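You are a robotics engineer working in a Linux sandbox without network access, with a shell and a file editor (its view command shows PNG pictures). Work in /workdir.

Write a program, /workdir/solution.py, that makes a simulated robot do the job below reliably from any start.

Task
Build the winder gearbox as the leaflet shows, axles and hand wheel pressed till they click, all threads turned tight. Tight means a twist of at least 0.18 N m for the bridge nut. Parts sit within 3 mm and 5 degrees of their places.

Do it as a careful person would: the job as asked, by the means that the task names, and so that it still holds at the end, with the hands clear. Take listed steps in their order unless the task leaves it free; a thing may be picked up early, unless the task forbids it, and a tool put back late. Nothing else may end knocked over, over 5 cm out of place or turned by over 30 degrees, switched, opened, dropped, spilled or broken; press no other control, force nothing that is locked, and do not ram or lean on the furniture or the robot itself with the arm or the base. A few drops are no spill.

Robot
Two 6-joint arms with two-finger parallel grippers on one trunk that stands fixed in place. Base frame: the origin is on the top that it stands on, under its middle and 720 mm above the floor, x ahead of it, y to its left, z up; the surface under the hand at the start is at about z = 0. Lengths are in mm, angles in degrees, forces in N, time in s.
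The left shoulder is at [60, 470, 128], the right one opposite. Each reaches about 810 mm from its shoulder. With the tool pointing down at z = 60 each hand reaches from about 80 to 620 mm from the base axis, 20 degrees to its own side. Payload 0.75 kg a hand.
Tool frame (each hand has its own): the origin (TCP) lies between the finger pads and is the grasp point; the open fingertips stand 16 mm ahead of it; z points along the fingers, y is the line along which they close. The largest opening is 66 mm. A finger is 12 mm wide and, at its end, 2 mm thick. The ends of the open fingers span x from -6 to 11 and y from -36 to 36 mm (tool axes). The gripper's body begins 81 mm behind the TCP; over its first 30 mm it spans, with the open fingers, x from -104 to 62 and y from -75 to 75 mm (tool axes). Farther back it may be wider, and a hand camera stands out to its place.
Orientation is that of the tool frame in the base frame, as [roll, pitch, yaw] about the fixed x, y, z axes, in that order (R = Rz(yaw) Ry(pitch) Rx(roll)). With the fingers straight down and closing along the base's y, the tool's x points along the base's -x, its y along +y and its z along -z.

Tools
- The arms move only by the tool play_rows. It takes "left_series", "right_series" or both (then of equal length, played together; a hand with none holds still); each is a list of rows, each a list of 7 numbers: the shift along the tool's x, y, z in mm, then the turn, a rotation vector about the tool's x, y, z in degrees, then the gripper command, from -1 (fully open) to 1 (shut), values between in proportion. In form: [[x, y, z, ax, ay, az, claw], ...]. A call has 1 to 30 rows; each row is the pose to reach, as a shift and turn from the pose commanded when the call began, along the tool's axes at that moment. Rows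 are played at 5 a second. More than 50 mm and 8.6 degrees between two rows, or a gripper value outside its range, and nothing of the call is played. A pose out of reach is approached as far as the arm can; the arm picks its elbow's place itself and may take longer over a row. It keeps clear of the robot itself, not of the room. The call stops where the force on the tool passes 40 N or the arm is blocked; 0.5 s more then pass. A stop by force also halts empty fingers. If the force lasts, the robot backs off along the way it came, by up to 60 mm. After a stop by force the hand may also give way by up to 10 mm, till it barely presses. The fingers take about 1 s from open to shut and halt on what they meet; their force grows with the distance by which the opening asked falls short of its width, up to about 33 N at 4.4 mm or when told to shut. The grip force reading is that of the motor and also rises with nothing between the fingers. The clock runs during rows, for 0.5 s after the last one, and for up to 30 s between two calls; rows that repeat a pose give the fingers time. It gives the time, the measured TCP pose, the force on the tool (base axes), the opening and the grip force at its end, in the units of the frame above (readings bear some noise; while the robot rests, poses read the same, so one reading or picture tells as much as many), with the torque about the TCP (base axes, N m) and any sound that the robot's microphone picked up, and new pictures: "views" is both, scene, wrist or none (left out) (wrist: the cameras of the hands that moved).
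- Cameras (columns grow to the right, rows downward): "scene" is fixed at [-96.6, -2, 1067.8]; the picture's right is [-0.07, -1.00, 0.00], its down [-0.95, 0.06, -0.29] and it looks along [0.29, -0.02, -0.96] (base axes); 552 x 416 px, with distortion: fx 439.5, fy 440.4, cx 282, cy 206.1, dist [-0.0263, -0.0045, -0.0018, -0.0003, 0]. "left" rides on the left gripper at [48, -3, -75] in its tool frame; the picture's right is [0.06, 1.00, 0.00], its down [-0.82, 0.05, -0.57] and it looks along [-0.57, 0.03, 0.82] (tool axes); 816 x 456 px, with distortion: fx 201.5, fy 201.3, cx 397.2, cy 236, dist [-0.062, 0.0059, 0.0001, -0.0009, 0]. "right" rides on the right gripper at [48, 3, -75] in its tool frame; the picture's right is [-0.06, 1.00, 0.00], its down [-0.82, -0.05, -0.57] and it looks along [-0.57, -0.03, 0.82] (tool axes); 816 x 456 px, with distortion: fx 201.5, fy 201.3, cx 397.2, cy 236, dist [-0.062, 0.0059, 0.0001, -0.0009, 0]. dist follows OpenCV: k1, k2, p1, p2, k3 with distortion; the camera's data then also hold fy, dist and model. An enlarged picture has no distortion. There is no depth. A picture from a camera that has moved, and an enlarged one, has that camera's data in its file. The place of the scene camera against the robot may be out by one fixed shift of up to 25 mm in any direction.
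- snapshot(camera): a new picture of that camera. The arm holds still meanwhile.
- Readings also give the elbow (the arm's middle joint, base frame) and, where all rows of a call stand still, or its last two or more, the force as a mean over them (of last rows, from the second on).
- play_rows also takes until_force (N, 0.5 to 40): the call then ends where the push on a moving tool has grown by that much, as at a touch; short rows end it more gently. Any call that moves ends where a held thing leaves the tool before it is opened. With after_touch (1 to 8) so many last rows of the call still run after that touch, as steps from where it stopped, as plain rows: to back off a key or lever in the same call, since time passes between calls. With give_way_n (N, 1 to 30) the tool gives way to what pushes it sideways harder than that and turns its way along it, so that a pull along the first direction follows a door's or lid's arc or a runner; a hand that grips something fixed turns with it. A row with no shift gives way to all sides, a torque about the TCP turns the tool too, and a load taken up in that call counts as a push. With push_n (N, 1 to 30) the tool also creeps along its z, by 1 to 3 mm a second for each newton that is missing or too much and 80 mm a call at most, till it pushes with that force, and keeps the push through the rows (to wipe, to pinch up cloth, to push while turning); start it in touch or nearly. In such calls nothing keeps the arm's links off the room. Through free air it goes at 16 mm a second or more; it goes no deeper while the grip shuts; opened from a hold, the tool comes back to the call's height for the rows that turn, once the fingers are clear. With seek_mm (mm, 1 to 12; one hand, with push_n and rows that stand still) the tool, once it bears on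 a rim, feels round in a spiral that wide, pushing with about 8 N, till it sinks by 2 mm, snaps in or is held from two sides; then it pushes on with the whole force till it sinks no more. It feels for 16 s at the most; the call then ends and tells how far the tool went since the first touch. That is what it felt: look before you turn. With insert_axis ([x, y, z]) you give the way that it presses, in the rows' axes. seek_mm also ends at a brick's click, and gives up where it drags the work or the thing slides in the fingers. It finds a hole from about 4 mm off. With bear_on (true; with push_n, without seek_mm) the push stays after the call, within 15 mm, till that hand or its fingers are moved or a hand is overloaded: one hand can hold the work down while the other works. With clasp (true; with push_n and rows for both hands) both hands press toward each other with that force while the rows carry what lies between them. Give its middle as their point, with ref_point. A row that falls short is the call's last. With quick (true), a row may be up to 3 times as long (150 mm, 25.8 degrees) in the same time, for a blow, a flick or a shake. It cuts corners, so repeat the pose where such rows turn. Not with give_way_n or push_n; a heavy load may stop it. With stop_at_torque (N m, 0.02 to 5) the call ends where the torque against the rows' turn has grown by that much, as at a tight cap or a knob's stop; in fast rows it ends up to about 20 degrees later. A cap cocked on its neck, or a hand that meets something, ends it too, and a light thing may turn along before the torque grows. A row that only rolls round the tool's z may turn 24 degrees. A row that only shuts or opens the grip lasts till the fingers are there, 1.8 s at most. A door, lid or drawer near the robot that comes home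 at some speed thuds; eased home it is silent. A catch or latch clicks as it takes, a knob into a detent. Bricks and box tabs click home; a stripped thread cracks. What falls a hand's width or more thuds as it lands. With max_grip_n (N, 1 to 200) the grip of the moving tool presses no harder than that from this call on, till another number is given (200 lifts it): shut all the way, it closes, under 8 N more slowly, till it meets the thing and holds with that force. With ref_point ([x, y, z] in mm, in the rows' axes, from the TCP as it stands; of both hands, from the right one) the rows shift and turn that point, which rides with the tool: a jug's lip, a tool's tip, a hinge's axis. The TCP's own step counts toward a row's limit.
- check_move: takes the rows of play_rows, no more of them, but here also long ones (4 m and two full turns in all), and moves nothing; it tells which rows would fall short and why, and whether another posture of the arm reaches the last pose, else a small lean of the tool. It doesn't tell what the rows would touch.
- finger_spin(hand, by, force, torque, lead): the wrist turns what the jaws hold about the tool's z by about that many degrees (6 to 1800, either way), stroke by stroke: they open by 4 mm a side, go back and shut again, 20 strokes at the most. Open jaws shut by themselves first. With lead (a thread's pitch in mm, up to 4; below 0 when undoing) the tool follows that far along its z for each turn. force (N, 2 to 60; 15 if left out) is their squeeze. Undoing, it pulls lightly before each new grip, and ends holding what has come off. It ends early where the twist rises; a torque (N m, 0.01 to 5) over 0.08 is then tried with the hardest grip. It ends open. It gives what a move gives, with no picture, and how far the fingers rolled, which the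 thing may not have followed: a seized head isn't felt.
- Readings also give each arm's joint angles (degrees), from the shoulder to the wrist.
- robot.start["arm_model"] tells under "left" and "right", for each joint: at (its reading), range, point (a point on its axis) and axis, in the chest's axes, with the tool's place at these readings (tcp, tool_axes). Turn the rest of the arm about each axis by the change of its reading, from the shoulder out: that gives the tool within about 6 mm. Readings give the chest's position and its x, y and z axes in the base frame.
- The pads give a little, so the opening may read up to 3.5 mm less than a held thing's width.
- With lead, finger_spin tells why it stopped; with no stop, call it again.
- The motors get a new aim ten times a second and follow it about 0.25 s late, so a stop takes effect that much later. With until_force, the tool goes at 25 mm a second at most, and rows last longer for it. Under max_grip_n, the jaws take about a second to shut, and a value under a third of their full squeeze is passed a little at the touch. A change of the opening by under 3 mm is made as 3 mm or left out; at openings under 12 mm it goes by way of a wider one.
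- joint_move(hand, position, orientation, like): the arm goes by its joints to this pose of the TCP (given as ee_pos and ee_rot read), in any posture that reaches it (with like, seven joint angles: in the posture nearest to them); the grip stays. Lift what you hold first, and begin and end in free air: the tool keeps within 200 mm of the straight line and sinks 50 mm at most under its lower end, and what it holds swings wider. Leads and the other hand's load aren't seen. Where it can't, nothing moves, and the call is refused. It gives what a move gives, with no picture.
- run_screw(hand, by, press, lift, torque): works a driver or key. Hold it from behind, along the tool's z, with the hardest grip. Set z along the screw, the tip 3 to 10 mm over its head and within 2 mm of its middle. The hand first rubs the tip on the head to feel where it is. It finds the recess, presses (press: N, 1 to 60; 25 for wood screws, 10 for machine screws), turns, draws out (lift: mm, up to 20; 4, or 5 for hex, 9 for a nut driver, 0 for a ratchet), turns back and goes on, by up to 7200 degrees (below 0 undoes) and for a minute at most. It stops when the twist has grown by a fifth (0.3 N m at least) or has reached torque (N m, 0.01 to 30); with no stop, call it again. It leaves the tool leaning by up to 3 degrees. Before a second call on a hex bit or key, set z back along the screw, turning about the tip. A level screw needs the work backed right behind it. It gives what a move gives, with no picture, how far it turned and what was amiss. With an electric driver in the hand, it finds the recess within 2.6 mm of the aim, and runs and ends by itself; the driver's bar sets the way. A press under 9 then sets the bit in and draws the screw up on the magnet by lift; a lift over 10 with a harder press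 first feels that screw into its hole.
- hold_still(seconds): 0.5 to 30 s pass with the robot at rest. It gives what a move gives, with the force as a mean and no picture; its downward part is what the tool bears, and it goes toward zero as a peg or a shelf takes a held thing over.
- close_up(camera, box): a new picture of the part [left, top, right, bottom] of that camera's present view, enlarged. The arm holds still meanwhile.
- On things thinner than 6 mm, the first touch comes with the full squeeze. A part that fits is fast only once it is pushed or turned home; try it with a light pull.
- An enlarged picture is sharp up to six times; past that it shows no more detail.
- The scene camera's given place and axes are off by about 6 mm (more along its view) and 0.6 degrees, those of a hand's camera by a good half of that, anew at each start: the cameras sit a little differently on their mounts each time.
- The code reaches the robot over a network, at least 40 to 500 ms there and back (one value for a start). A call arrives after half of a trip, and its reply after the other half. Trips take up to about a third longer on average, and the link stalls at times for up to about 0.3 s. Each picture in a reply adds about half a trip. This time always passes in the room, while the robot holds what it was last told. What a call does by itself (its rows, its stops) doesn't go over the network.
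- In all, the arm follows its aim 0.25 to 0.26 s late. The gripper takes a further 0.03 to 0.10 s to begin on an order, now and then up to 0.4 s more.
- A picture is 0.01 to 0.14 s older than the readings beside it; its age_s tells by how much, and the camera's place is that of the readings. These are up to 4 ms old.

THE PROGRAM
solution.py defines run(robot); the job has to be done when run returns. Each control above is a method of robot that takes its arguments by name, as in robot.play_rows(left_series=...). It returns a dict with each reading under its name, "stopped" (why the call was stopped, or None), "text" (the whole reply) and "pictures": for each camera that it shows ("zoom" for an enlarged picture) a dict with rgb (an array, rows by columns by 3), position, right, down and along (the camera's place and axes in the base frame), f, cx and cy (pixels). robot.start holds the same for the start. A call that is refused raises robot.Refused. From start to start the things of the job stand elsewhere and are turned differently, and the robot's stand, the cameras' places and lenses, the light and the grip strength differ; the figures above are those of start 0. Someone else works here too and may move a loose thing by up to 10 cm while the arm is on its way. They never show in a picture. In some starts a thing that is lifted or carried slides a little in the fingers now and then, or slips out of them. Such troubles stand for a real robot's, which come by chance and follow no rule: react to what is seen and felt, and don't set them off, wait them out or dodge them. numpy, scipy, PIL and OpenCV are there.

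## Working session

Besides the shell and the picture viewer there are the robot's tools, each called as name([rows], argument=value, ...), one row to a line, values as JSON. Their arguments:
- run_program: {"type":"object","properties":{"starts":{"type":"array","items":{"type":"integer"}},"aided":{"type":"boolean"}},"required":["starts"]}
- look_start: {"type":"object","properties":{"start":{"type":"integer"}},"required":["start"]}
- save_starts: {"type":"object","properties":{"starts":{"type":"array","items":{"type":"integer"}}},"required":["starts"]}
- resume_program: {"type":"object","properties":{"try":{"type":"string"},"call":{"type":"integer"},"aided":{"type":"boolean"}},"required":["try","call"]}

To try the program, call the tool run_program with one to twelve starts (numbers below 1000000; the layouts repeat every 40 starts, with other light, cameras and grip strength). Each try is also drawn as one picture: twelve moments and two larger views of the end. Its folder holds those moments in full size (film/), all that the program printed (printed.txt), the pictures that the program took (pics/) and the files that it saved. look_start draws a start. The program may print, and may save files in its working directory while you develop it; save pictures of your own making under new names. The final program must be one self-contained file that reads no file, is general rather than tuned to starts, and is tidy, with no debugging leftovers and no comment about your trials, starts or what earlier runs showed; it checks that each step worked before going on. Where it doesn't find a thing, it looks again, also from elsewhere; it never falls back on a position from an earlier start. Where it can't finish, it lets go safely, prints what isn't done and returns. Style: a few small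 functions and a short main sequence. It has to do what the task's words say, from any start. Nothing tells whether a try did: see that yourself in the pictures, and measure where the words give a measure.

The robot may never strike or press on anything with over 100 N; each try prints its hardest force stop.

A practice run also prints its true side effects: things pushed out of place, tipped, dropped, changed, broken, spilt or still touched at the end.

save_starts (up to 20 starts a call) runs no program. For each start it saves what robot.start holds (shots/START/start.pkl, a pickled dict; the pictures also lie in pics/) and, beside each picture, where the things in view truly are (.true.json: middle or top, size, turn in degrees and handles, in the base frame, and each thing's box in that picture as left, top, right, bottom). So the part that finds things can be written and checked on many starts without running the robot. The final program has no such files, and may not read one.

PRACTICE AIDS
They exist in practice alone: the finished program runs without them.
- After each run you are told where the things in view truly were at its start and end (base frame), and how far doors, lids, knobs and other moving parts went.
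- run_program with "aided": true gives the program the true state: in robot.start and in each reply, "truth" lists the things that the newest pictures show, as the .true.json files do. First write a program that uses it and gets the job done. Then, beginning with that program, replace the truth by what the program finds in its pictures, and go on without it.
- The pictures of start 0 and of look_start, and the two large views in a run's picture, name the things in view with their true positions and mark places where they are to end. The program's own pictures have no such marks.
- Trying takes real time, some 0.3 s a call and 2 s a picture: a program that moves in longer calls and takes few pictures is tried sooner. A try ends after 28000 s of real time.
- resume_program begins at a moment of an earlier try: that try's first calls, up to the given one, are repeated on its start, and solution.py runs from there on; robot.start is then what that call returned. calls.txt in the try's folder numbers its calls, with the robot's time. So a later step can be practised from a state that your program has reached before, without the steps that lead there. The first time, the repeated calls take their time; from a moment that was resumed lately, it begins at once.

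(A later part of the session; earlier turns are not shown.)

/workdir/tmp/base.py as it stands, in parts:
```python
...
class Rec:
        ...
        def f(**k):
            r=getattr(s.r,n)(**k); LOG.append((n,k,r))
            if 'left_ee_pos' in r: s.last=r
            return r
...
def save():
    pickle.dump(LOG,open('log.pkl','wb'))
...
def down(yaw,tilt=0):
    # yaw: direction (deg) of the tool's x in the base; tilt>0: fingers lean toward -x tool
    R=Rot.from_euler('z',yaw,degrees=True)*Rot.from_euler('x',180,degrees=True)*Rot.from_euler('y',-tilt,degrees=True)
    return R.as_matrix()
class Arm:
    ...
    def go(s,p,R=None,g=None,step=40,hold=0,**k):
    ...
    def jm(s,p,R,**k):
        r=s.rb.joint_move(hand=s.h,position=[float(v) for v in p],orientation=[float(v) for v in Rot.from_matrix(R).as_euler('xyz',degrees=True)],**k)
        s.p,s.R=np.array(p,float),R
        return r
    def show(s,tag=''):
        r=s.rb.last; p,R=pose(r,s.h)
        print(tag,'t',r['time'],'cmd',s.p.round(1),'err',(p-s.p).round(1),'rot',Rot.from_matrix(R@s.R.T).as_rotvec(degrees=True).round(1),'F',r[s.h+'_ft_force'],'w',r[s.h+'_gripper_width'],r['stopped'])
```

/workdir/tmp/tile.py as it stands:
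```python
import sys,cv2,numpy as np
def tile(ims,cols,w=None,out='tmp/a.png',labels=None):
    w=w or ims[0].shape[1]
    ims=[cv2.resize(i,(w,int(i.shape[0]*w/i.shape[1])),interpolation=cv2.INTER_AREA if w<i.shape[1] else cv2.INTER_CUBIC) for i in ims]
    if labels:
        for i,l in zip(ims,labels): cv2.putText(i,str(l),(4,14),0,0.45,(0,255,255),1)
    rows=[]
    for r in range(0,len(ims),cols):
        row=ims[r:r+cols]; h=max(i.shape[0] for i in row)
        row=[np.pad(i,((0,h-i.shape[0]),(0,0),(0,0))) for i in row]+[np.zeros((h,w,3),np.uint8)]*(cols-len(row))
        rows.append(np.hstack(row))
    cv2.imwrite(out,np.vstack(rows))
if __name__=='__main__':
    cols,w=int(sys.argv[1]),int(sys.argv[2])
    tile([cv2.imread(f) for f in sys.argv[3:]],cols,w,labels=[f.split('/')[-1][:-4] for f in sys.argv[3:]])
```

View /workdir/tmp/a.png

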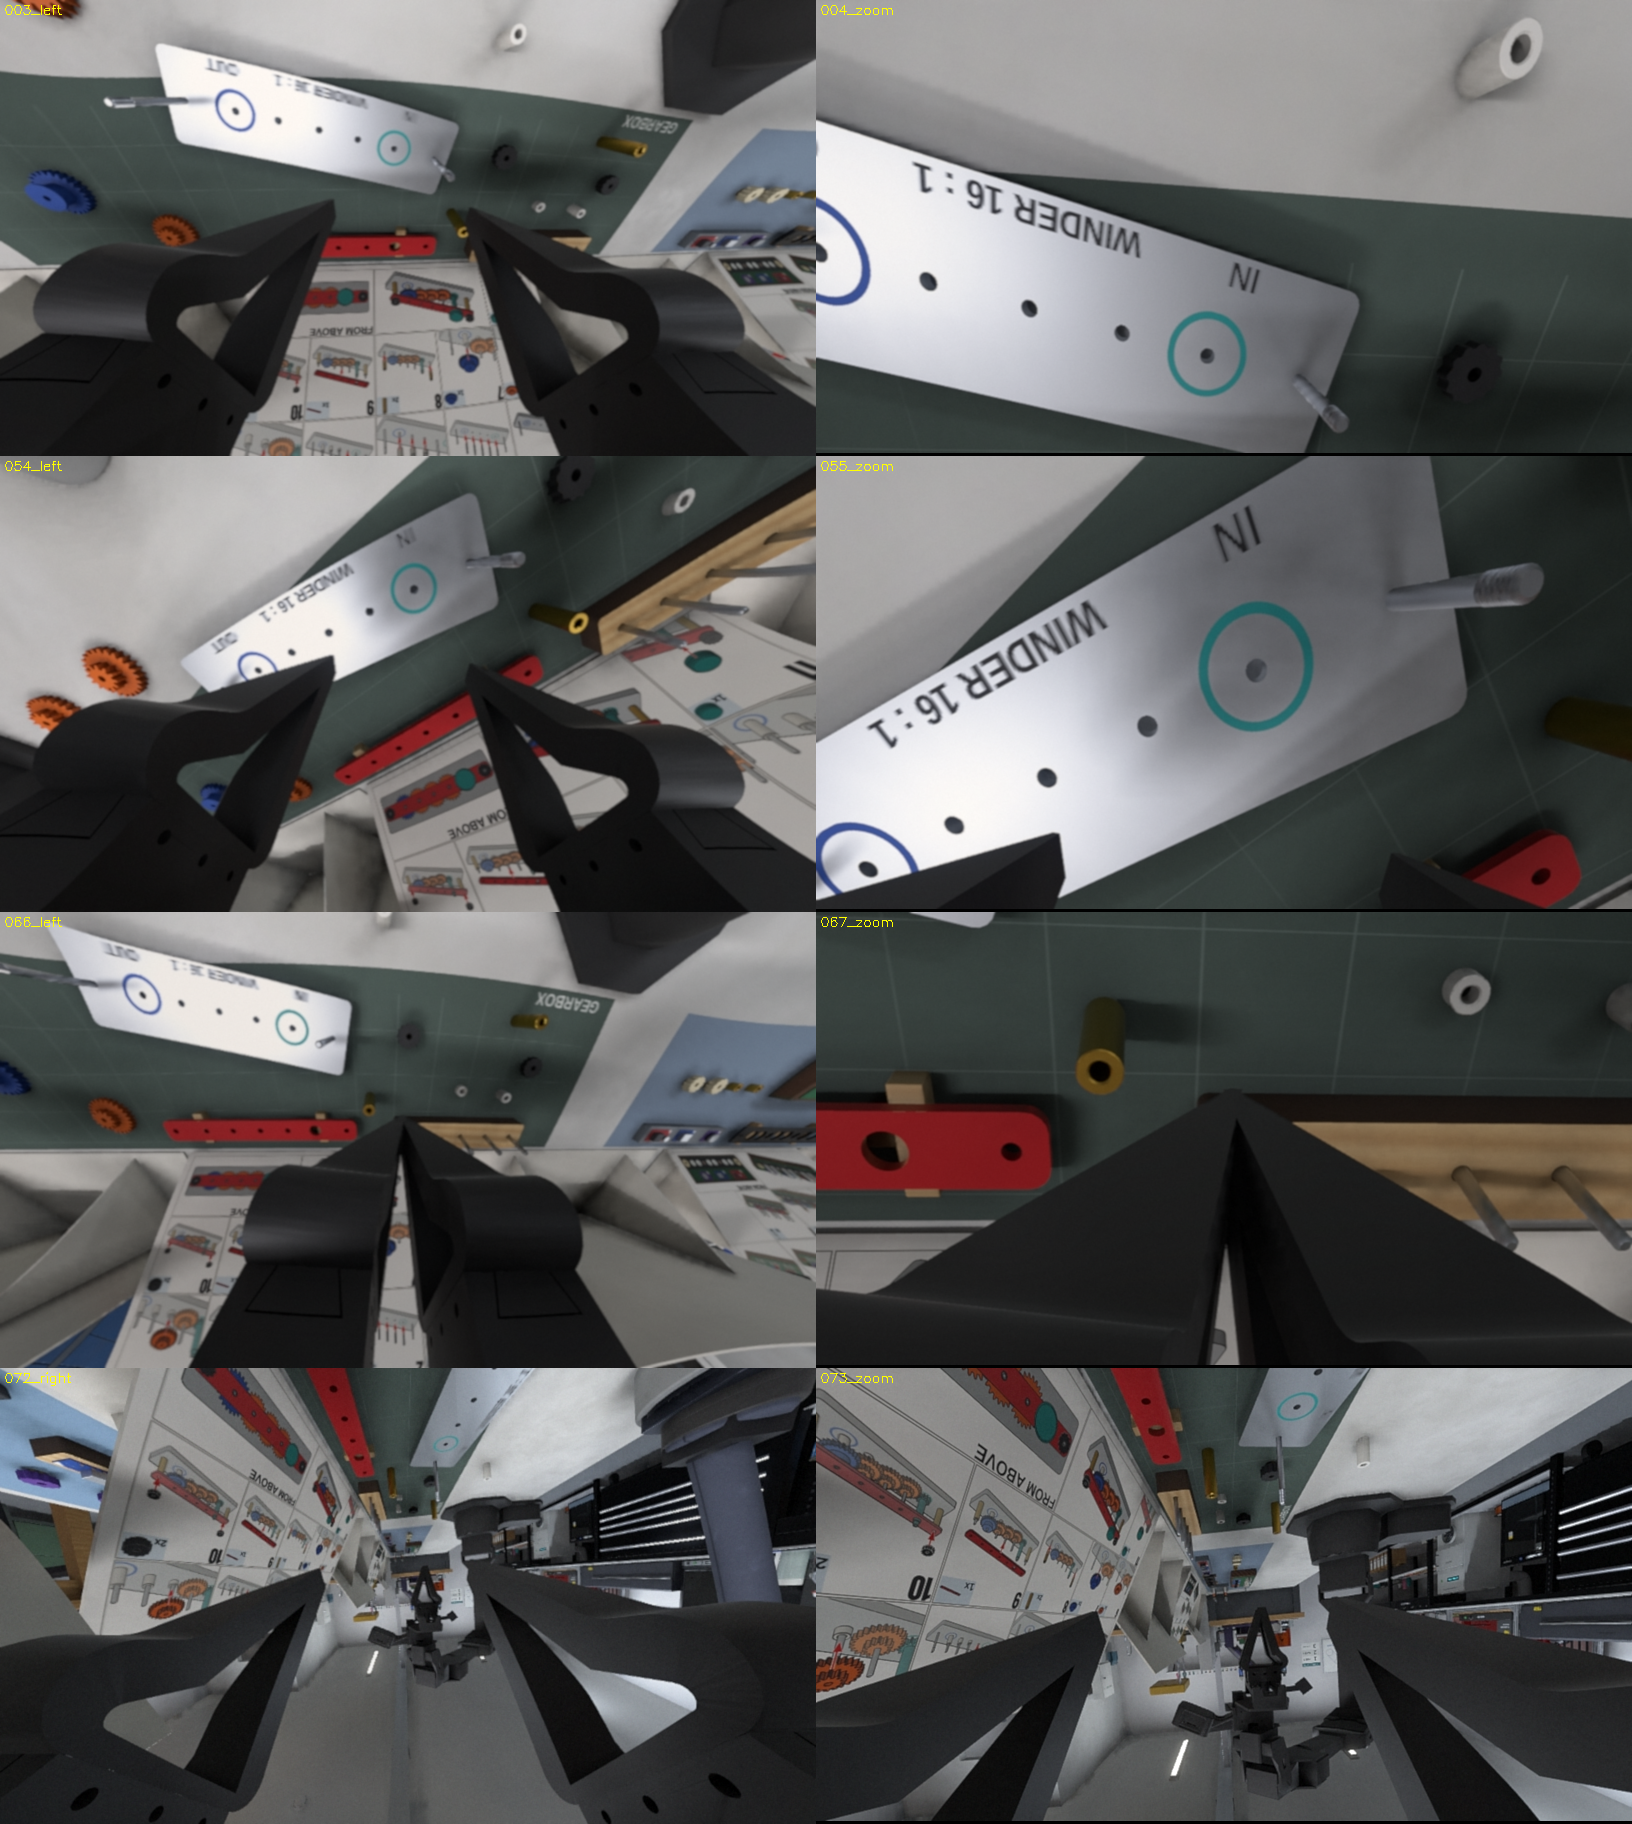

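```bash
cd /workdir; cat > tmp/lib.py <<'E'
import numpy as np, cv2, pickle
from scipy.spatial.transform import Rotation as Rot
from scipy.ndimage import gaussian_filter1d
np.set_printoptions(suppress=True,linewidth=200,precision=2)
def rv(v): return Rot.from_rotvec(v,degrees=True).as_matrix()
def T_(R=np.eye(3),p=(0,0,0)):
    T=np.eye(4);T[:3,:3]=R;T[:3,3]=p;return T
def tr(x,y,z): return T_(p=(x,y,z))
def rx(a): return T_(rv([a,0,0]))
def ry(a): return T_(rv([0,a,0]))
def rz(a): return T_(rv([0,0,a]))
def tw(x): return T_(rv(x[3:6]),x[:3])
def untw(T): return np.r_[T[:3,3],Rot.from_matrix(T[:3,:3]).as_rotvec(degrees=True)]
def ap(T,P): return np.asarray(P)@T[:3,:3].T+T[:3,3]
inv=np.linalg.inv
def rpose(r,h): return T_(Rot.from_euler('xyz',r[h+'_ee_rot'],degrees=True).as_matrix(),r[h+'_ee_pos'])
def cpose(p):
    u,_,vt=np.linalg.svd(np.array([p['right'],p['down'],p['along']]).T)
    return T_(u@vt,p['position'])
LU=np.hypot(300,60);AU=np.degrees(np.arctan2(60,300));LF=300.;LT=199.7
def frames(q,side):
    # q: azimuth, shoulder, elbow, forearm roll, wrist pitch, tool roll
    F=[tr(60,470*side,128)@rz(q[0])]
    F.append(F[-1]@ry(q[1]))
    F.append(F[-1]@tr(60,0,300)@ry(q[2]-90))
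    F.append(F[-1]@tr(LF,0,0)@rx(q[3]))
    F.append(F[-1]@ry(q[4]))
    F.append(F[-1]@ry(90)@rz(q[5])@tr(0,0,LT))
    return F
def fk(q,side): return frames(q,side)[-1]
def ik(T,side):
    w=T[:3,3]-LT*T[:3,2]-[60,470*side,128]
    az=np.degrees(np.arctan2(w[1],w[0]));r=np.hypot(w[0],w[1]);d=np.linalg.norm(w)
    a=np.degrees(np.arccos(np.clip((LU**2+d*d-LF**2)/(2*LU*d),-1,1)))
    b=np.degrees(np.arccos(np.clip((LU**2+LF**2-d*d)/(2*LU*LF),-1,1)))
    sh=np.degrees(np.arctan2(r,w[2]))-a-AU; el=180-b+AU
    R=(rz(az)@ry(sh+el-90))[:3,:3].T@T[:3,:3]@ry(-90)[:3,:3]
    e=Rot.from_matrix(R).as_euler('XYX',degrees=True)
    return np.array([az,sh,el,*e])
class View:
    def __init__(s,p,T=None):
        s.rgb=p['rgb'];s.f=np.array([p['f'],p.get('fy',p['f'])]);s.c=np.array([p['cx'],p['cy']]);s.d=np.array(p.get('dist',np.zeros(5)),float)
        s.T=cpose(p) if T is None else T; s.T0=cpose(p)
    def px(s,P):
        P=np.asarray(P,float);z=np.maximum(P[...,2],1e-3);x=np.clip(P[...,0]/z,-3,3);y=np.clip(P[...,1]/z,-3,3);r=x*x+y*y;k1,k2,p1,p2,k3=s.d
        g=1+r*(k1+r*(k2+r*k3))
        return np.stack([x*g+2*p1*x*y+p2*(r+2*x*x),y*g+p1*(r+2*y*y)+2*p2*x*y],-1)*s.f+s.c
    def proj(s,P): return s.px(ap(inv(s.T),P))
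    def ray(s,uv):
        uv=np.asarray(uv,float).reshape(-1,1,2)
        K=np.array([[s.f[0],0,s.c[0]],[0,s.f[1],s.c[1]],[0,0,1]])
        n=cv2.undistortPointsIter(uv,K,s.d,None,None,(3,50,1e-8))[:,0]
        return np.c_[n,np.ones(len(n))]@s.T[:3,:3].T
    def hit(s,uv,z):
        d=s.ray(uv);return s.T[:3,3]+d*((z-s.T[2,3])/d[:,2:])
    def ortho(s,F,w,h,res,img=None):
        x,y=np.meshgrid(np.arange(-w/2,w/2,res),-np.arange(-h/2,h/2,res))
        uv=s.proj(ap(F,np.stack([x,y,0*x],-1))).astype(np.float32)
        return cv2.remap(s.rgb if img is None else img,uv[...,0],uv[...,1],cv2.INTER_LINEAR)
def load(run): return pickle.load(open(run+'/log.pkl','rb'))
def bgr(i): return np.ascontiguousarray(i[...,::-1])
E
cat > tmp/t1.py <<'E'
import sys;sys.path.insert(0,'tmp')
from lib import *
from tile import tile
L=load('runs/005_start0')
print(L[3][2].keys()); print(L[3][2]['text'])
s=L[0][2]
for h,sd in (('left',1),('right',-1)):
    print(ik(rpose(s,h),sd),s['arm_model'][h]['at'])
    print(inv(rpose(s,h))@cpose(s['pictures'][h]))
ims=[]
for n,k,r in L:
    for c,p in r.get('pictures',{}).items():
        if c!='scene' and n!='start':
            v=View(p); ims.append(bgr(v.ortho(tr(213,36,12)@rz(-102),320,130,0.5)))
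tile(ims,2)
cmd=None
for n,k,r in L:
    if n=='joint_move' and k['hand']=='left': cmd=T_(Rot.from_euler('xyz',k['orientation'],degrees=True).as_matrix(),k['position'])
    elif n=='play_rows' and 'left_series' in k: cmd=cmd@tw(k['left_series'][-1])
    else: continue
    qc=ik(cmd,1);q=ik(rpose(r,'left'),1);print(q,qc-q)
E
python3 tmp/t1.py
```

```text
dict_keys(['stopped', 'text', 'taken', 'truth', 'pictures'])
taken
[-51.95  16.94  67.72   0.01  96.49 -51.75] [51.93, 17.07, 0.0, 67.54, 0.05, 96.54, 51.71]
[[  0.06  -0.82  -0.57  48.89]
 [  1.     0.05   0.04  -3.2 ]
 [  0.    -0.58   0.82 -74.17]
 [  0.     0.     0.     1.  ]]
[51.87 15.59 69.8  -0.08 95.83 51.36] [51.83, 15.65, 0.0, 69.75, 0.02, 95.84, 51.3]
[[ -0.06  -0.82  -0.57  47.58]
 [  1.    -0.05  -0.03   2.5 ]
 [  0.    -0.57   0.82 -74.68]
 [  0.     0.     0.     1.  ]]
[-65.72  13.26  86.14   0.07  82.45 -65.62] [-0.18 -1.68 -0.02 -0.07 -0.14 -0.28]
[-65.69  13.07  86.52   0.02  82.16 -65.69] [-0.08 -1.41 -0.51 -0.02  0.18 -0.09]
[-65.69  13.07  86.5    0.02  82.18 -65.69] [ 0.05 -1.33 -0.61 -0.02  0.19  0.04]
[-65.69  13.04  86.51   0.02  82.19 -65.68] [ 0.17 -1.23 -0.73 -0.02  0.21  0.16]
[-65.68  13.05  86.49   0.02  82.21 -65.67] [ 0.28 -1.15 -0.82 -0.02  0.23  0.27]
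[-65.66  13.03  86.47   0.03  82.24 -65.55] [ 0.39 -1.06 -0.92 -0.03  0.23  0.28]
[-65.6   13.03  86.39   0.03  82.32 -65.5 ] [ 0.46 -0.98 -0.95 -0.03  0.18  0.35]
[-65.62  12.96  86.45   0.08  82.2  -65.52] [ 0.35 -0.99 -0.89 -0.08  0.27  0.25]
[-65.61  12.97  86.42   0.08  82.22 -65.51] [ 0.21 -1.07 -0.76 -0.08  0.22  0.11]
[-65.61  12.96  86.39   0.08  82.26 -65.51] [ 0.09 -1.15 -0.61 -0.08  0.15 -0.01]
[-65.63  12.97  86.38   0.08  82.26 -65.53] [-0.02 -1.24 -0.49 -0.08  0.11 -0.12]
[-65.64  12.96  86.38   0.07  82.28 -65.64] [-0.13 -1.3  -0.37 -0.07  0.06 -0.13]
[-65.63  12.93  86.4    0.03  82.19 -65.72] [-0.27 -1.35 -0.28 -0.03  0.11 -0.17]
[-65.66  12.96  86.44   0.07  82.22 -65.76] [-0.18 -1.55 -0.08 -0.07  0.02 -0.08]
[-65.62  12.87  86.7    0.02  82.17 -65.71] [-0.17 -1.64 -0.1  -0.02 -0.   -0.07]
[-65.66  12.73  86.98   0.02  82.04 -65.75] [-0.07 -1.68 -0.13 -0.02  0.06  0.02]
[-65.67  12.36  87.34   0.02  82.04 -65.76] [-0.   -1.49 -0.26 -0.02 -0.01  0.09]
[-65.66  12.3   87.51   0.02  81.93 -65.75] [ 0.04 -1.6  -0.18 -0.02  0.03  0.14]
[-65.68  12.05  87.94   0.02  81.75 -65.77] [ 0.12 -1.52 -0.37 -0.02  0.14  0.22]
[-65.7   12.07  87.9    0.06  81.87 -65.8 ] [ 0.09 -1.36 -0.57 -0.06  0.1   0.18]
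[-65.69  12.03  87.94   0.06  81.87 -65.79] [ 0.02 -1.15 -0.85 -0.06  0.16  0.12]
[-65.69  12.04  87.87   0.06  81.93 -65.79] [-0.03 -0.98 -1.02 -0.06  0.17  0.06]
[-65.67  11.98  87.84   0.02  81.92 -65.76] [-0.12 -0.76 -1.24 -0.02  0.25 -0.02]
[-65.67  11.99  87.47   0.03  82.07 -65.76] [-0.18 -0.58 -1.11 -0.03  0.17 -0.08]
[-65.66  11.96  87.22   0.04  82.11 -65.76] [-0.23 -0.38 -1.11 -0.04  0.2  -0.13]
[-65.67  11.98  87.18   0.04  82.14 -65.77] [-0.23 -0.42 -1.23 -0.04  0.35 -0.13]
[-65.7   12.    86.98   0.08  82.41 -65.81] [-0.2  -0.48 -1.18 -0.08  0.26 -0.09]
[-65.7   12.04  86.54   0.04  82.72 -65.8 ] [-0.19 -0.53 -0.9  -0.04  0.13 -0.1 ]
[-65.71  12.05  86.47   0.04  82.78 -65.81] [-0.19 -0.57 -0.99 -0.04  0.25 -0.09]
[-65.72  12.01  86.33   0.04  82.96 -65.82] [-0.18 -0.55 -1.   -0.04  0.26 -0.08]
[-65.75  12.    86.31   0.08  83.09 -65.85] [-0.15 -0.56 -1.15 -0.08  0.32 -0.04]
[-65.76  12.03  86.24   0.08  83.12 -65.77] [-0.14 -0.57 -0.92 -0.08  0.1  -0.13]
[-65.74  12.07  86.17   0.04  83.06 -65.74] [-0.15 -0.59 -0.68 -0.04 -0.02 -0.15]
[-65.73  12.04  86.21   0.05  82.83 -65.73] [-0.17 -0.54 -0.57 -0.05  0.03 -0.17]
[-65.74  12.07  86.16   0.06  82.62 -65.75] [-0.15 -0.54 -0.36 -0.06  0.05 -0.15]
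[-65.73  12.11  86.12   0.01  82.53 -65.73] [-0.17 -0.56 -0.16 -0.01 -0.04 -0.17]
[-65.75  12.08  86.42   0.01  82.26 -65.75] [-0.15 -0.5  -0.31 -0.01  0.04 -0.15]
[-65.65  16.85  90.97   0.03  72.71 -65.56] [ 0.42 -0.3  -0.31 -0.03  0.07  0.33]
[-65.91  20.54  86.17  -0.09  74.81 -26.58] [-0.38 -0.62 -0.64  0.09 -0.26  0.28]
[-70.89  19.04  89.67  -0.    73.31   8.4 ] [-0.26 -1.81 -0.03  0.   -0.18  0.45]
[ -72.17   24.9    79.23   -0.08   77.14 -111.96] [-0.55 -0.46 -0.85  0.08  0.04 -0.76]
[-53.63  -2.74 100.21   0.    83.89 -53.83] [ 0.16 -1.49  0.13 -0.    0.    0.36]
[-53.67  -2.88 100.46   0.05  83.99 -53.67] [ 0.2  -1.35 -0.13 -0.05 -0.1   0.2 ]
[-53.64  -2.92 100.5    0.05  84.01 -53.64] [ 0.17 -1.31 -0.16 -0.05 -0.11  0.17]
```

View /workdir/tmp/a.png

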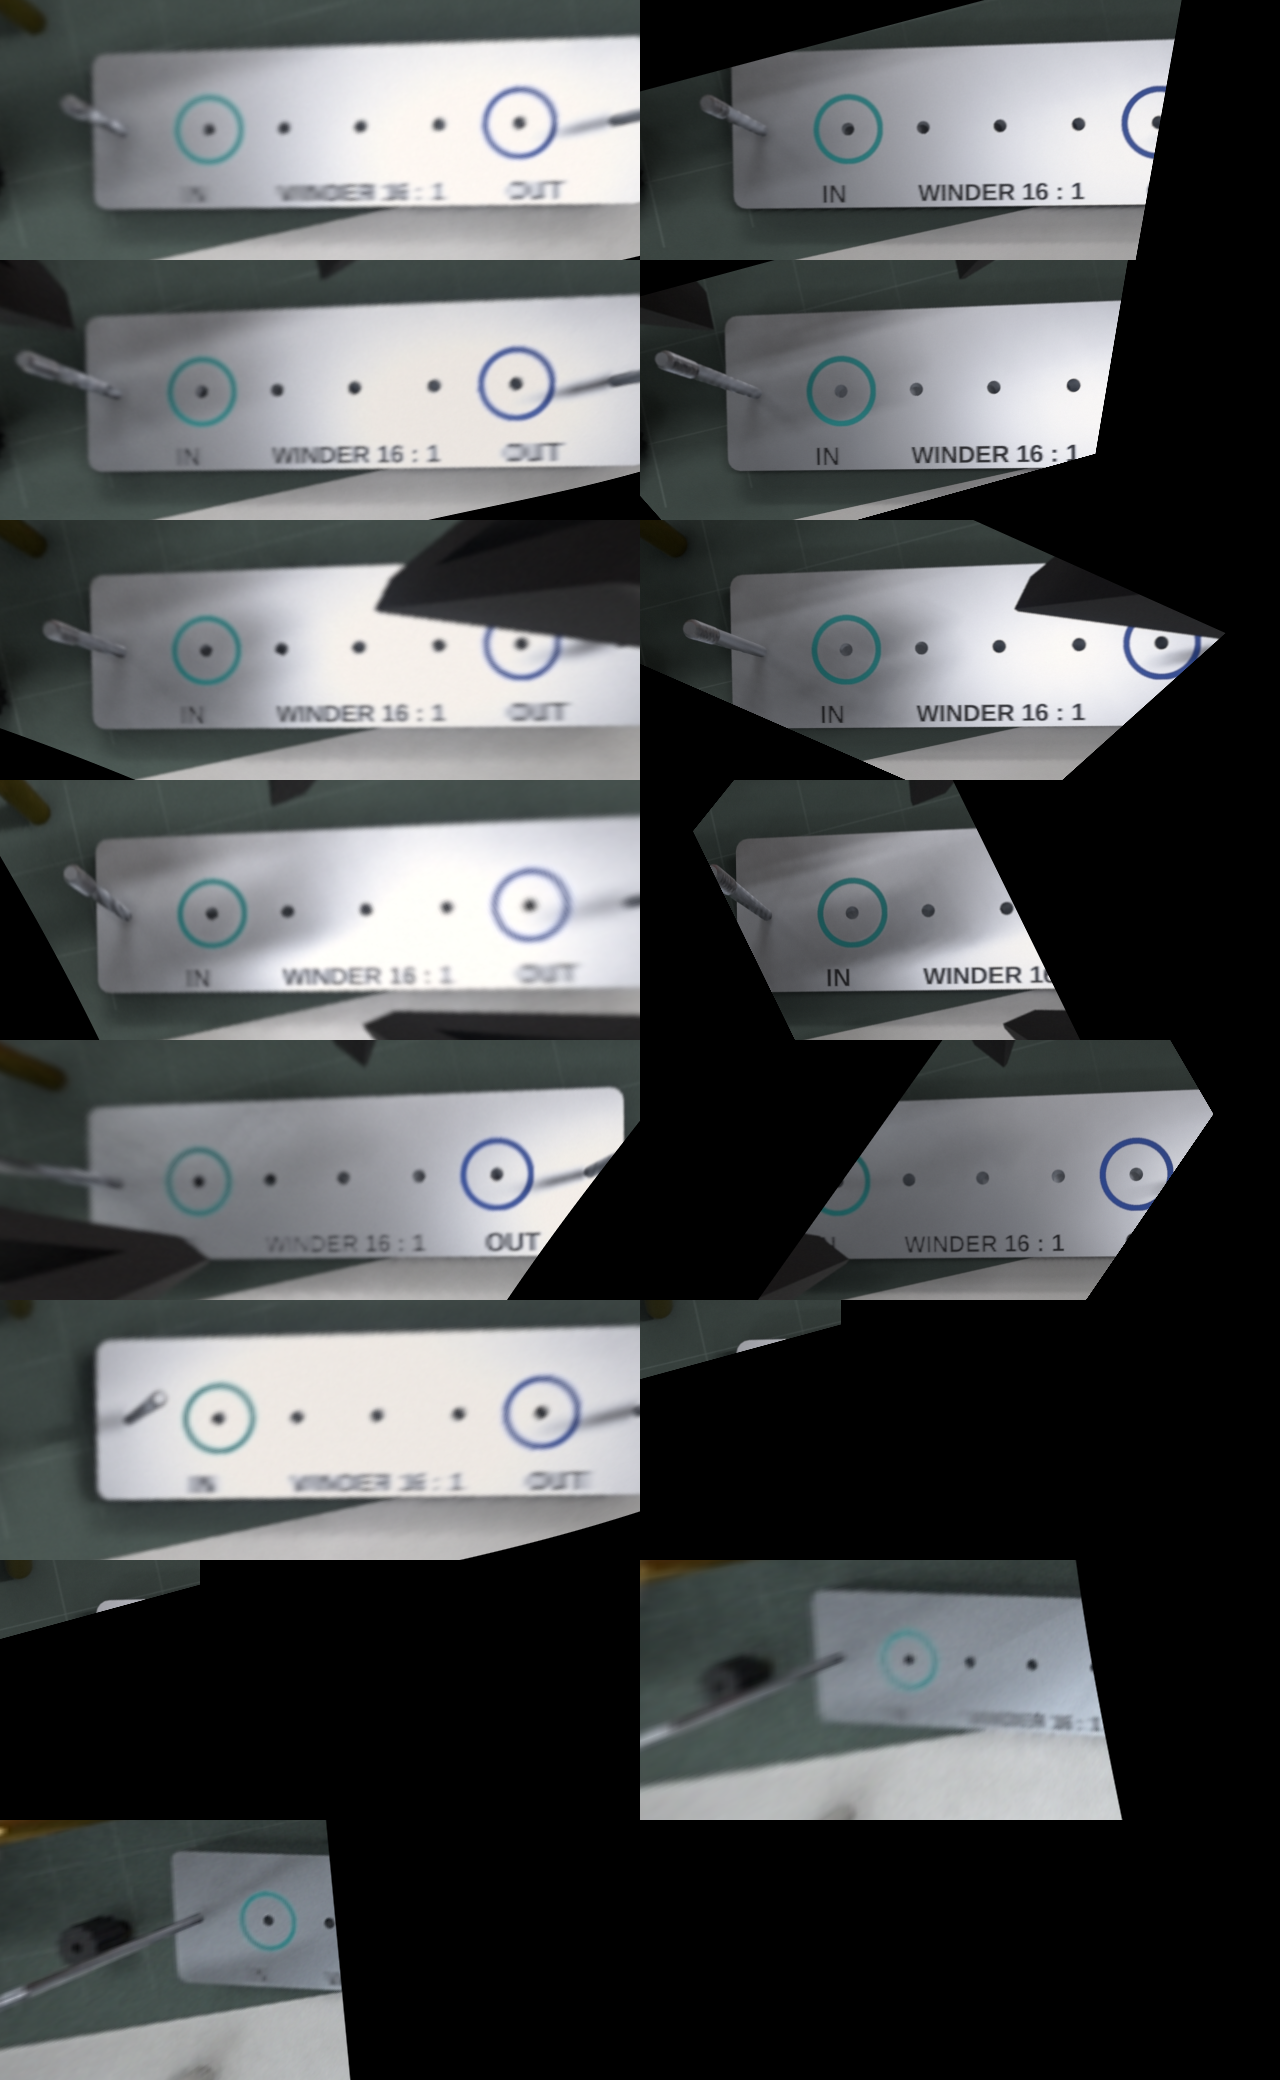

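```bash
cd /workdir; cat > tmp/bedfit.py <<'E'
import sys;sys.path.insert(0,'tmp')
from lib import *
def circle(c,r,n,a0=0,a1=360):
    a=np.radians(np.linspace(a0,a1,n,endpoint=False)+(a1-a0)/n/2);N=np.c_[np.cos(a),np.sin(a),0*a]
    return np.asarray(c,float)+r*N,N
def line(a,b,n,N):
    return np.linspace(a,b,n),np.tile(np.array(N,float),(n,1))
def profiles(img,uv,n,reach,step=0.5):
    s=np.arange(-reach,reach+1e-6,step)
    m=(uv[:,None]+n[:,None]*s[None,:,None]).astype(np.float32)
    return cv2.remap(img,m[...,0],m[...,1],cv2.INTER_LINEAR,borderMode=cv2.BORDER_CONSTANT,borderValue=(np.nan,)*3),s
def bedmodel(g):
    pitch,rr,hw,hl,hr=g
    parts=[]
    for i in range(5): parts.append((*circle([(i-2)*pitch,0,0],hr,12),0))
    parts.append((*circle([-2*pitch,0,0],rr,48),1));parts.append((*circle([2*pitch,0,0],rr,48),2))
    for s in(1,-1):
        parts.append((*line([-122,s*hw,0],[122,s*hw,0],50,[0,s,0]),3));parts.append((*line([s*hl,-30,0],[s*hl,30,0],16,[s,0,0]),3))
    return np.vstack([p[0] for p in parts]),np.vstack([p[1] for p in parts]),np.concatenate([[p[2]]*len(p[0]) for p in parts])
def measure(v,B,g,reach_mm):
    P,N,K=bedmodel(g);C=inv(v.T)@B
    uv=v.px(ap(C,P));t=v.px(ap(C,P+0.1*np.cross([0,0,1],N)))-uv;o=v.px(ap(C,P+0.1*N))-uv
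    n=np.c_[t[:,1],-t[:,0]];n/=np.linalg.norm(n,axis=1)[:,None]+1e-9;sc=(n*o).sum(1)*10;n*=np.sign(sc)[:,None];sc=abs(sc)
    img=np.log(v.rgb.astype(np.float32)+8)
    pr,s=profiles(img,uv,n*sc[:,None],reach_mm+2,0.15)
    gray=pr.mean(2);lin=np.exp(gray);sig=max(2,0.8/np.median(sc)/0.15)
    d=gaussian_filter1d(lin,sig,axis=1,order=1)/np.nanmean(lin,axis=1,keepdims=True)*sig*2.5
    ch=np.where((K==1)[:,None],pr[...,1]-pr[...,0],pr[...,2]-pr[...,0]); ridge=-gaussian_filter1d(ch,max(sig,1.0/0.15),axis=1,order=2)*100
    sco=np.where((K==0)[:,None],d,np.where((K==3)[:,None],-d,ridge)); sco=np.nan_to_num(sco);sco[:,abs(s)>reach_mm]=0
    i=np.clip(sco.argmax(1),1,len(s)-2);j=np.arange(len(i));a,b,c=sco[j,i-1],sco[j,i],sco[j,i+1]
    off=s[i]+0.15*np.clip((a-c)/(2*(a-2*b+c)-1e-9),-1,1)
    ok=(b>0.12)&(a>0)&(c>0)&(ap(C,P)[:,2]>10)&(sc>0.3)
    return ok,uv+n*(sc*off)[:,None],n,sc
def coarse(v,B):
    res=1.0;W,H=460,300
    img=np.log(v.rgb.astype(np.float32)+8)
    o=v.ortho(B,W,H,res,img)
    def rr(ch):
        y,x=np.mgrid[-24:25,-24:25];r=np.hypot(x,y)
        k=np.exp(-(r-16.5)**2/4);k2=np.exp(-(r-12)**2/4)+np.exp(-(r-21)**2/4)
        m=cv2.matchTemplate(np.pad(ch,24,mode='edge'),(k/k.sum()-k2/k2.sum()).astype(np.float32),cv2.TM_CCOEFF_NORMED);return m
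    out=[]
    for ch,x0 in((o[...,1]-o[...,0],-72),(o[...,2]-o[...,0],72)):
        m=rr(ch);yy,xx=np.mgrid[:H,:W];m[np.hypot(xx-W/2-x0,yy-H/2)>55]=-1
        j,i=np.unravel_index(m.argmax(),m.shape);out.append((m.max(),np.array([i-W/2,H/2-j,0]),x0))
    if min(out[0][0],out[1][0])<0.45: return None
    W3=ap(B,[out[0][1],out[1][1]]);c=v.T[:3,3];k=144/np.linalg.norm(W3[1]-W3[0]);W3=c+(W3-c)*k
    d=W3[1]-W3[0];return tr(*W3.mean(0))@rz(np.degrees(np.arctan2(d[1],d[0])))
def fit(v,B,g):
    from scipy.optimize import least_squares
    for reach in (6,4,2.5,1.5,1.0):
        ok,uv,n,sc=measure(v,B,g,reach);P,N,K=bedmodel(g)
        if reach>3: ok&=K>0
        f=lambda x:((v.proj(ap(B@tw(x),P[ok]))-uv[ok])*n[ok]).sum(1)/np.sqrt(sc[ok])
        r=least_squares(f,np.zeros(6),loss='cauchy',f_scale=reach/4,diff_step=None);B=B@tw(r.x)
    return B,(ok,uv,n,sc),np.median(abs(r.fun))
G=[36,16,38,130,3]
if __name__=='__main__':
    from scipy.optimize import least_squares
    L=load(sys.argv[1]);B0=tr(213,36,12)@rz(-102);data=[]
    for n,k,r in L[1:]:
        for c,p in r.get('pictures',{}).items():
            v=View(p)
            if c!='zoom': B=coarse(v,B0)
            if B is None: continue
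            B,m,e=fit(v,B,G)
            print(c,m[0].sum(),round(e,2),untw(inv(B0)@B),untw(v.T@inv(v.T)@B0@inv(B))[3:],ap(B0@inv(B),v.T[:3,3])-v.T[:3,3])
            if c=='zoom' and m[0].sum()>100:data.append((v,B,m))
    def f(x):
        g=[36,*x[:4]];P,N,K=bedmodel(g)
        return np.concatenate([((v.proj(ap(B@tw(x[4+6*i:10+6*i]),P[m[0]]))-m[1][m[0]])*m[2][m[0]]).sum(1)/np.sqrt(m[3][m[0]]) for i,(v,B,m) in enumerate(data)])
    r=least_squares(f,np.r_[G[1:],np.zeros(6*len(data))],loss='cauchy',f_scale=0.2);print(r.x[:4],np.median(abs(r.fun)))
E
python3 tmp/bedfit.py runs/005_start0 2>&1 | grep -v Warn
```

```text
  d=gaussian_filter1d(lin,sig,axis=1,order=1)/np.nanmean(lin,axis=1,keepdims=True)*sig*2.5
  gray=pr.mean(2);lin=np.exp(gray);sig=max(2,0.8/np.median(sc)/0.15)
left 251 0.15 [17.28 -0.08 11.07  1.78 -3.34  0.74] [ 3.64  1.05 -0.74] [ 8.31  3.78 -6.84]
zoom 211 0.16 [16.5   0.08 11.8   1.1  -4.06  0.56] [ 4.19  0.23 -0.56] [ 4.76  1.01 -7.45]
left 254 0.13 [14.1  -0.77 10.12  1.41 -3.42  0.86] [ 3.64  0.67 -0.86] [ 6.28  3.8  -6.78]
zoom 176 0.16 [13.44 -0.63 10.62  1.15 -3.94  0.71] [ 4.1   0.31 -0.71] [ 4.85  1.9  -7.09]
left 223 0.18 [15.32  0.37  9.28  1.22 -3.92  0.83] [ 4.08  0.38 -0.83] [ 4.82  3.87 -4.62]
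zoom 197 0.16 [15.27  0.66  9.51  1.26 -4.03  0.78] [ 4.21  0.39 -0.78] [ 4.49  3.55 -4.72]
left 240 0.15 [17.77 -1.79  8.72  2.32 -3.86  0.78] [ 4.25  1.46 -0.78] [10.5   5.74 -2.29]
zoom 138 0.15 [17.83 -1.33  9.63  1.34 -4.32  0.73] [ 4.5   0.42 -0.73] [ 7.17  5.31 -3.12]
left 220 0.16 [13.54 -5.19  7.08  1.49 -3.45  0.77] [ 3.69  0.74 -0.77] [ 9.38  2.64 -9.06]
zoom 159 0.33 [13.31 -5.15  8.22 -0.25 -2.71  0.71] [ 2.6  -0.8  -0.71] [  5.18   5.42 -10.45]
left 248 0.11 [16.17  4.68 17.55  1.89 -2.81  0.69] [ 3.15  1.26 -0.69] [ 6.12  3.51 -8.33]
Traceback (most recent call last):
  File "/workdir/tmp/bedfit.py", line 66, in <module>
    B,m,e=fit(v,B,G)
          ~~~^^^^^^^
  File "/workdir/tmp/bedfit.py", line 52, in fit
    ok,uv,n,sc=measure(v,B,g,reach);P,N,K=bedmodel(g)
               ~~~~~~~^^^^^^^^^^^^^
  File "/workdir/tmp/bedfit.py", line 27, in measure
    d=gaussian_filter1d(lin,sig,axis=1,order=1)/np.nanmean(lin,axis=1,keepdims=True)*sig*2.5
      ~~~~~~~~~~~~~~~~~^^^^^^^^^^^^^^^^^^^^^^^^
OverflowError: cannot convert float infinity to integer
```

```bash
cd /workdir; cat tmp/base.py > solution.py; cat >> solution.py <<'E'
def run(robot):
    rb=Rec(robot); L=Arm(rb,'left'); Rr=Arm(rb,'right')
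    bed=[t for t in robot.start['truth'] if t['name']=='gearbox bed'][0]; c=np.array(bed['centre'][:2]+[12.])
    rng=np.random.default_rng(1)
    try:
        for A,O,sd in ((L,Rr,1),(Rr,L,-1)):
            O.jm([300,-380*sd,250],down(180))
            A.jm([280,200*sd,250],down(180))
            n=0
            while n<16:
                p=np.array([rng.uniform(150,340),c[1]+sd*rng.uniform(-30,200),rng.uniform(130,260)])
                az=np.degrees(np.arctan2(p[1]-470*sd,p[0]-60))
                tilt=rng.choice([0,0,0,20,40]); yaw=az+180+(rng.uniform(-120,120) if tilt==0 else rng.uniform(-25,25))
                R=down(yaw,tilt); w=p-200*R[:,2]-[60,470*sd,128]
                if np.linalg.norm(w)>595: continue
                cam=p+R@[48,0,-75]; Rc=R@np.array([[0,-.82,-.57],[1,0,0],[0,-.57,.82]])
                a=np.radians(bed['yaw']);u=np.array([np.cos(a),np.sin(a),0]);w_=np.array([-u[1],u[0],0])
                P=np.array([c+u*i*120+w_*j*40 for i in(-1,1) for j in(-1,1)]); Q=(P-cam)@Rc; uv=Q[:,:2]/Q[:,2:];uv=uv*(1-0.05*(uv**2).sum(1))[:,None]*201+[397,236]
                if Q[:,2].min()<30 or uv[:,0].min()<60 or uv[:,0].max()>750 or uv[:,1].min()<0 or uv[:,1].max()>235: continue
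                A.go(p,R,hold=2);A.show();n+=1
                lo=np.maximum(uv.min(0)-25,0);hi=uv.max(0)+25
                rb.close_up(camera=A.h,box=[int(lo[0]),int(lo[1]),int(hi[0]),int(hi[1])])
    finally: save()
E
```

```text
(no output)
```

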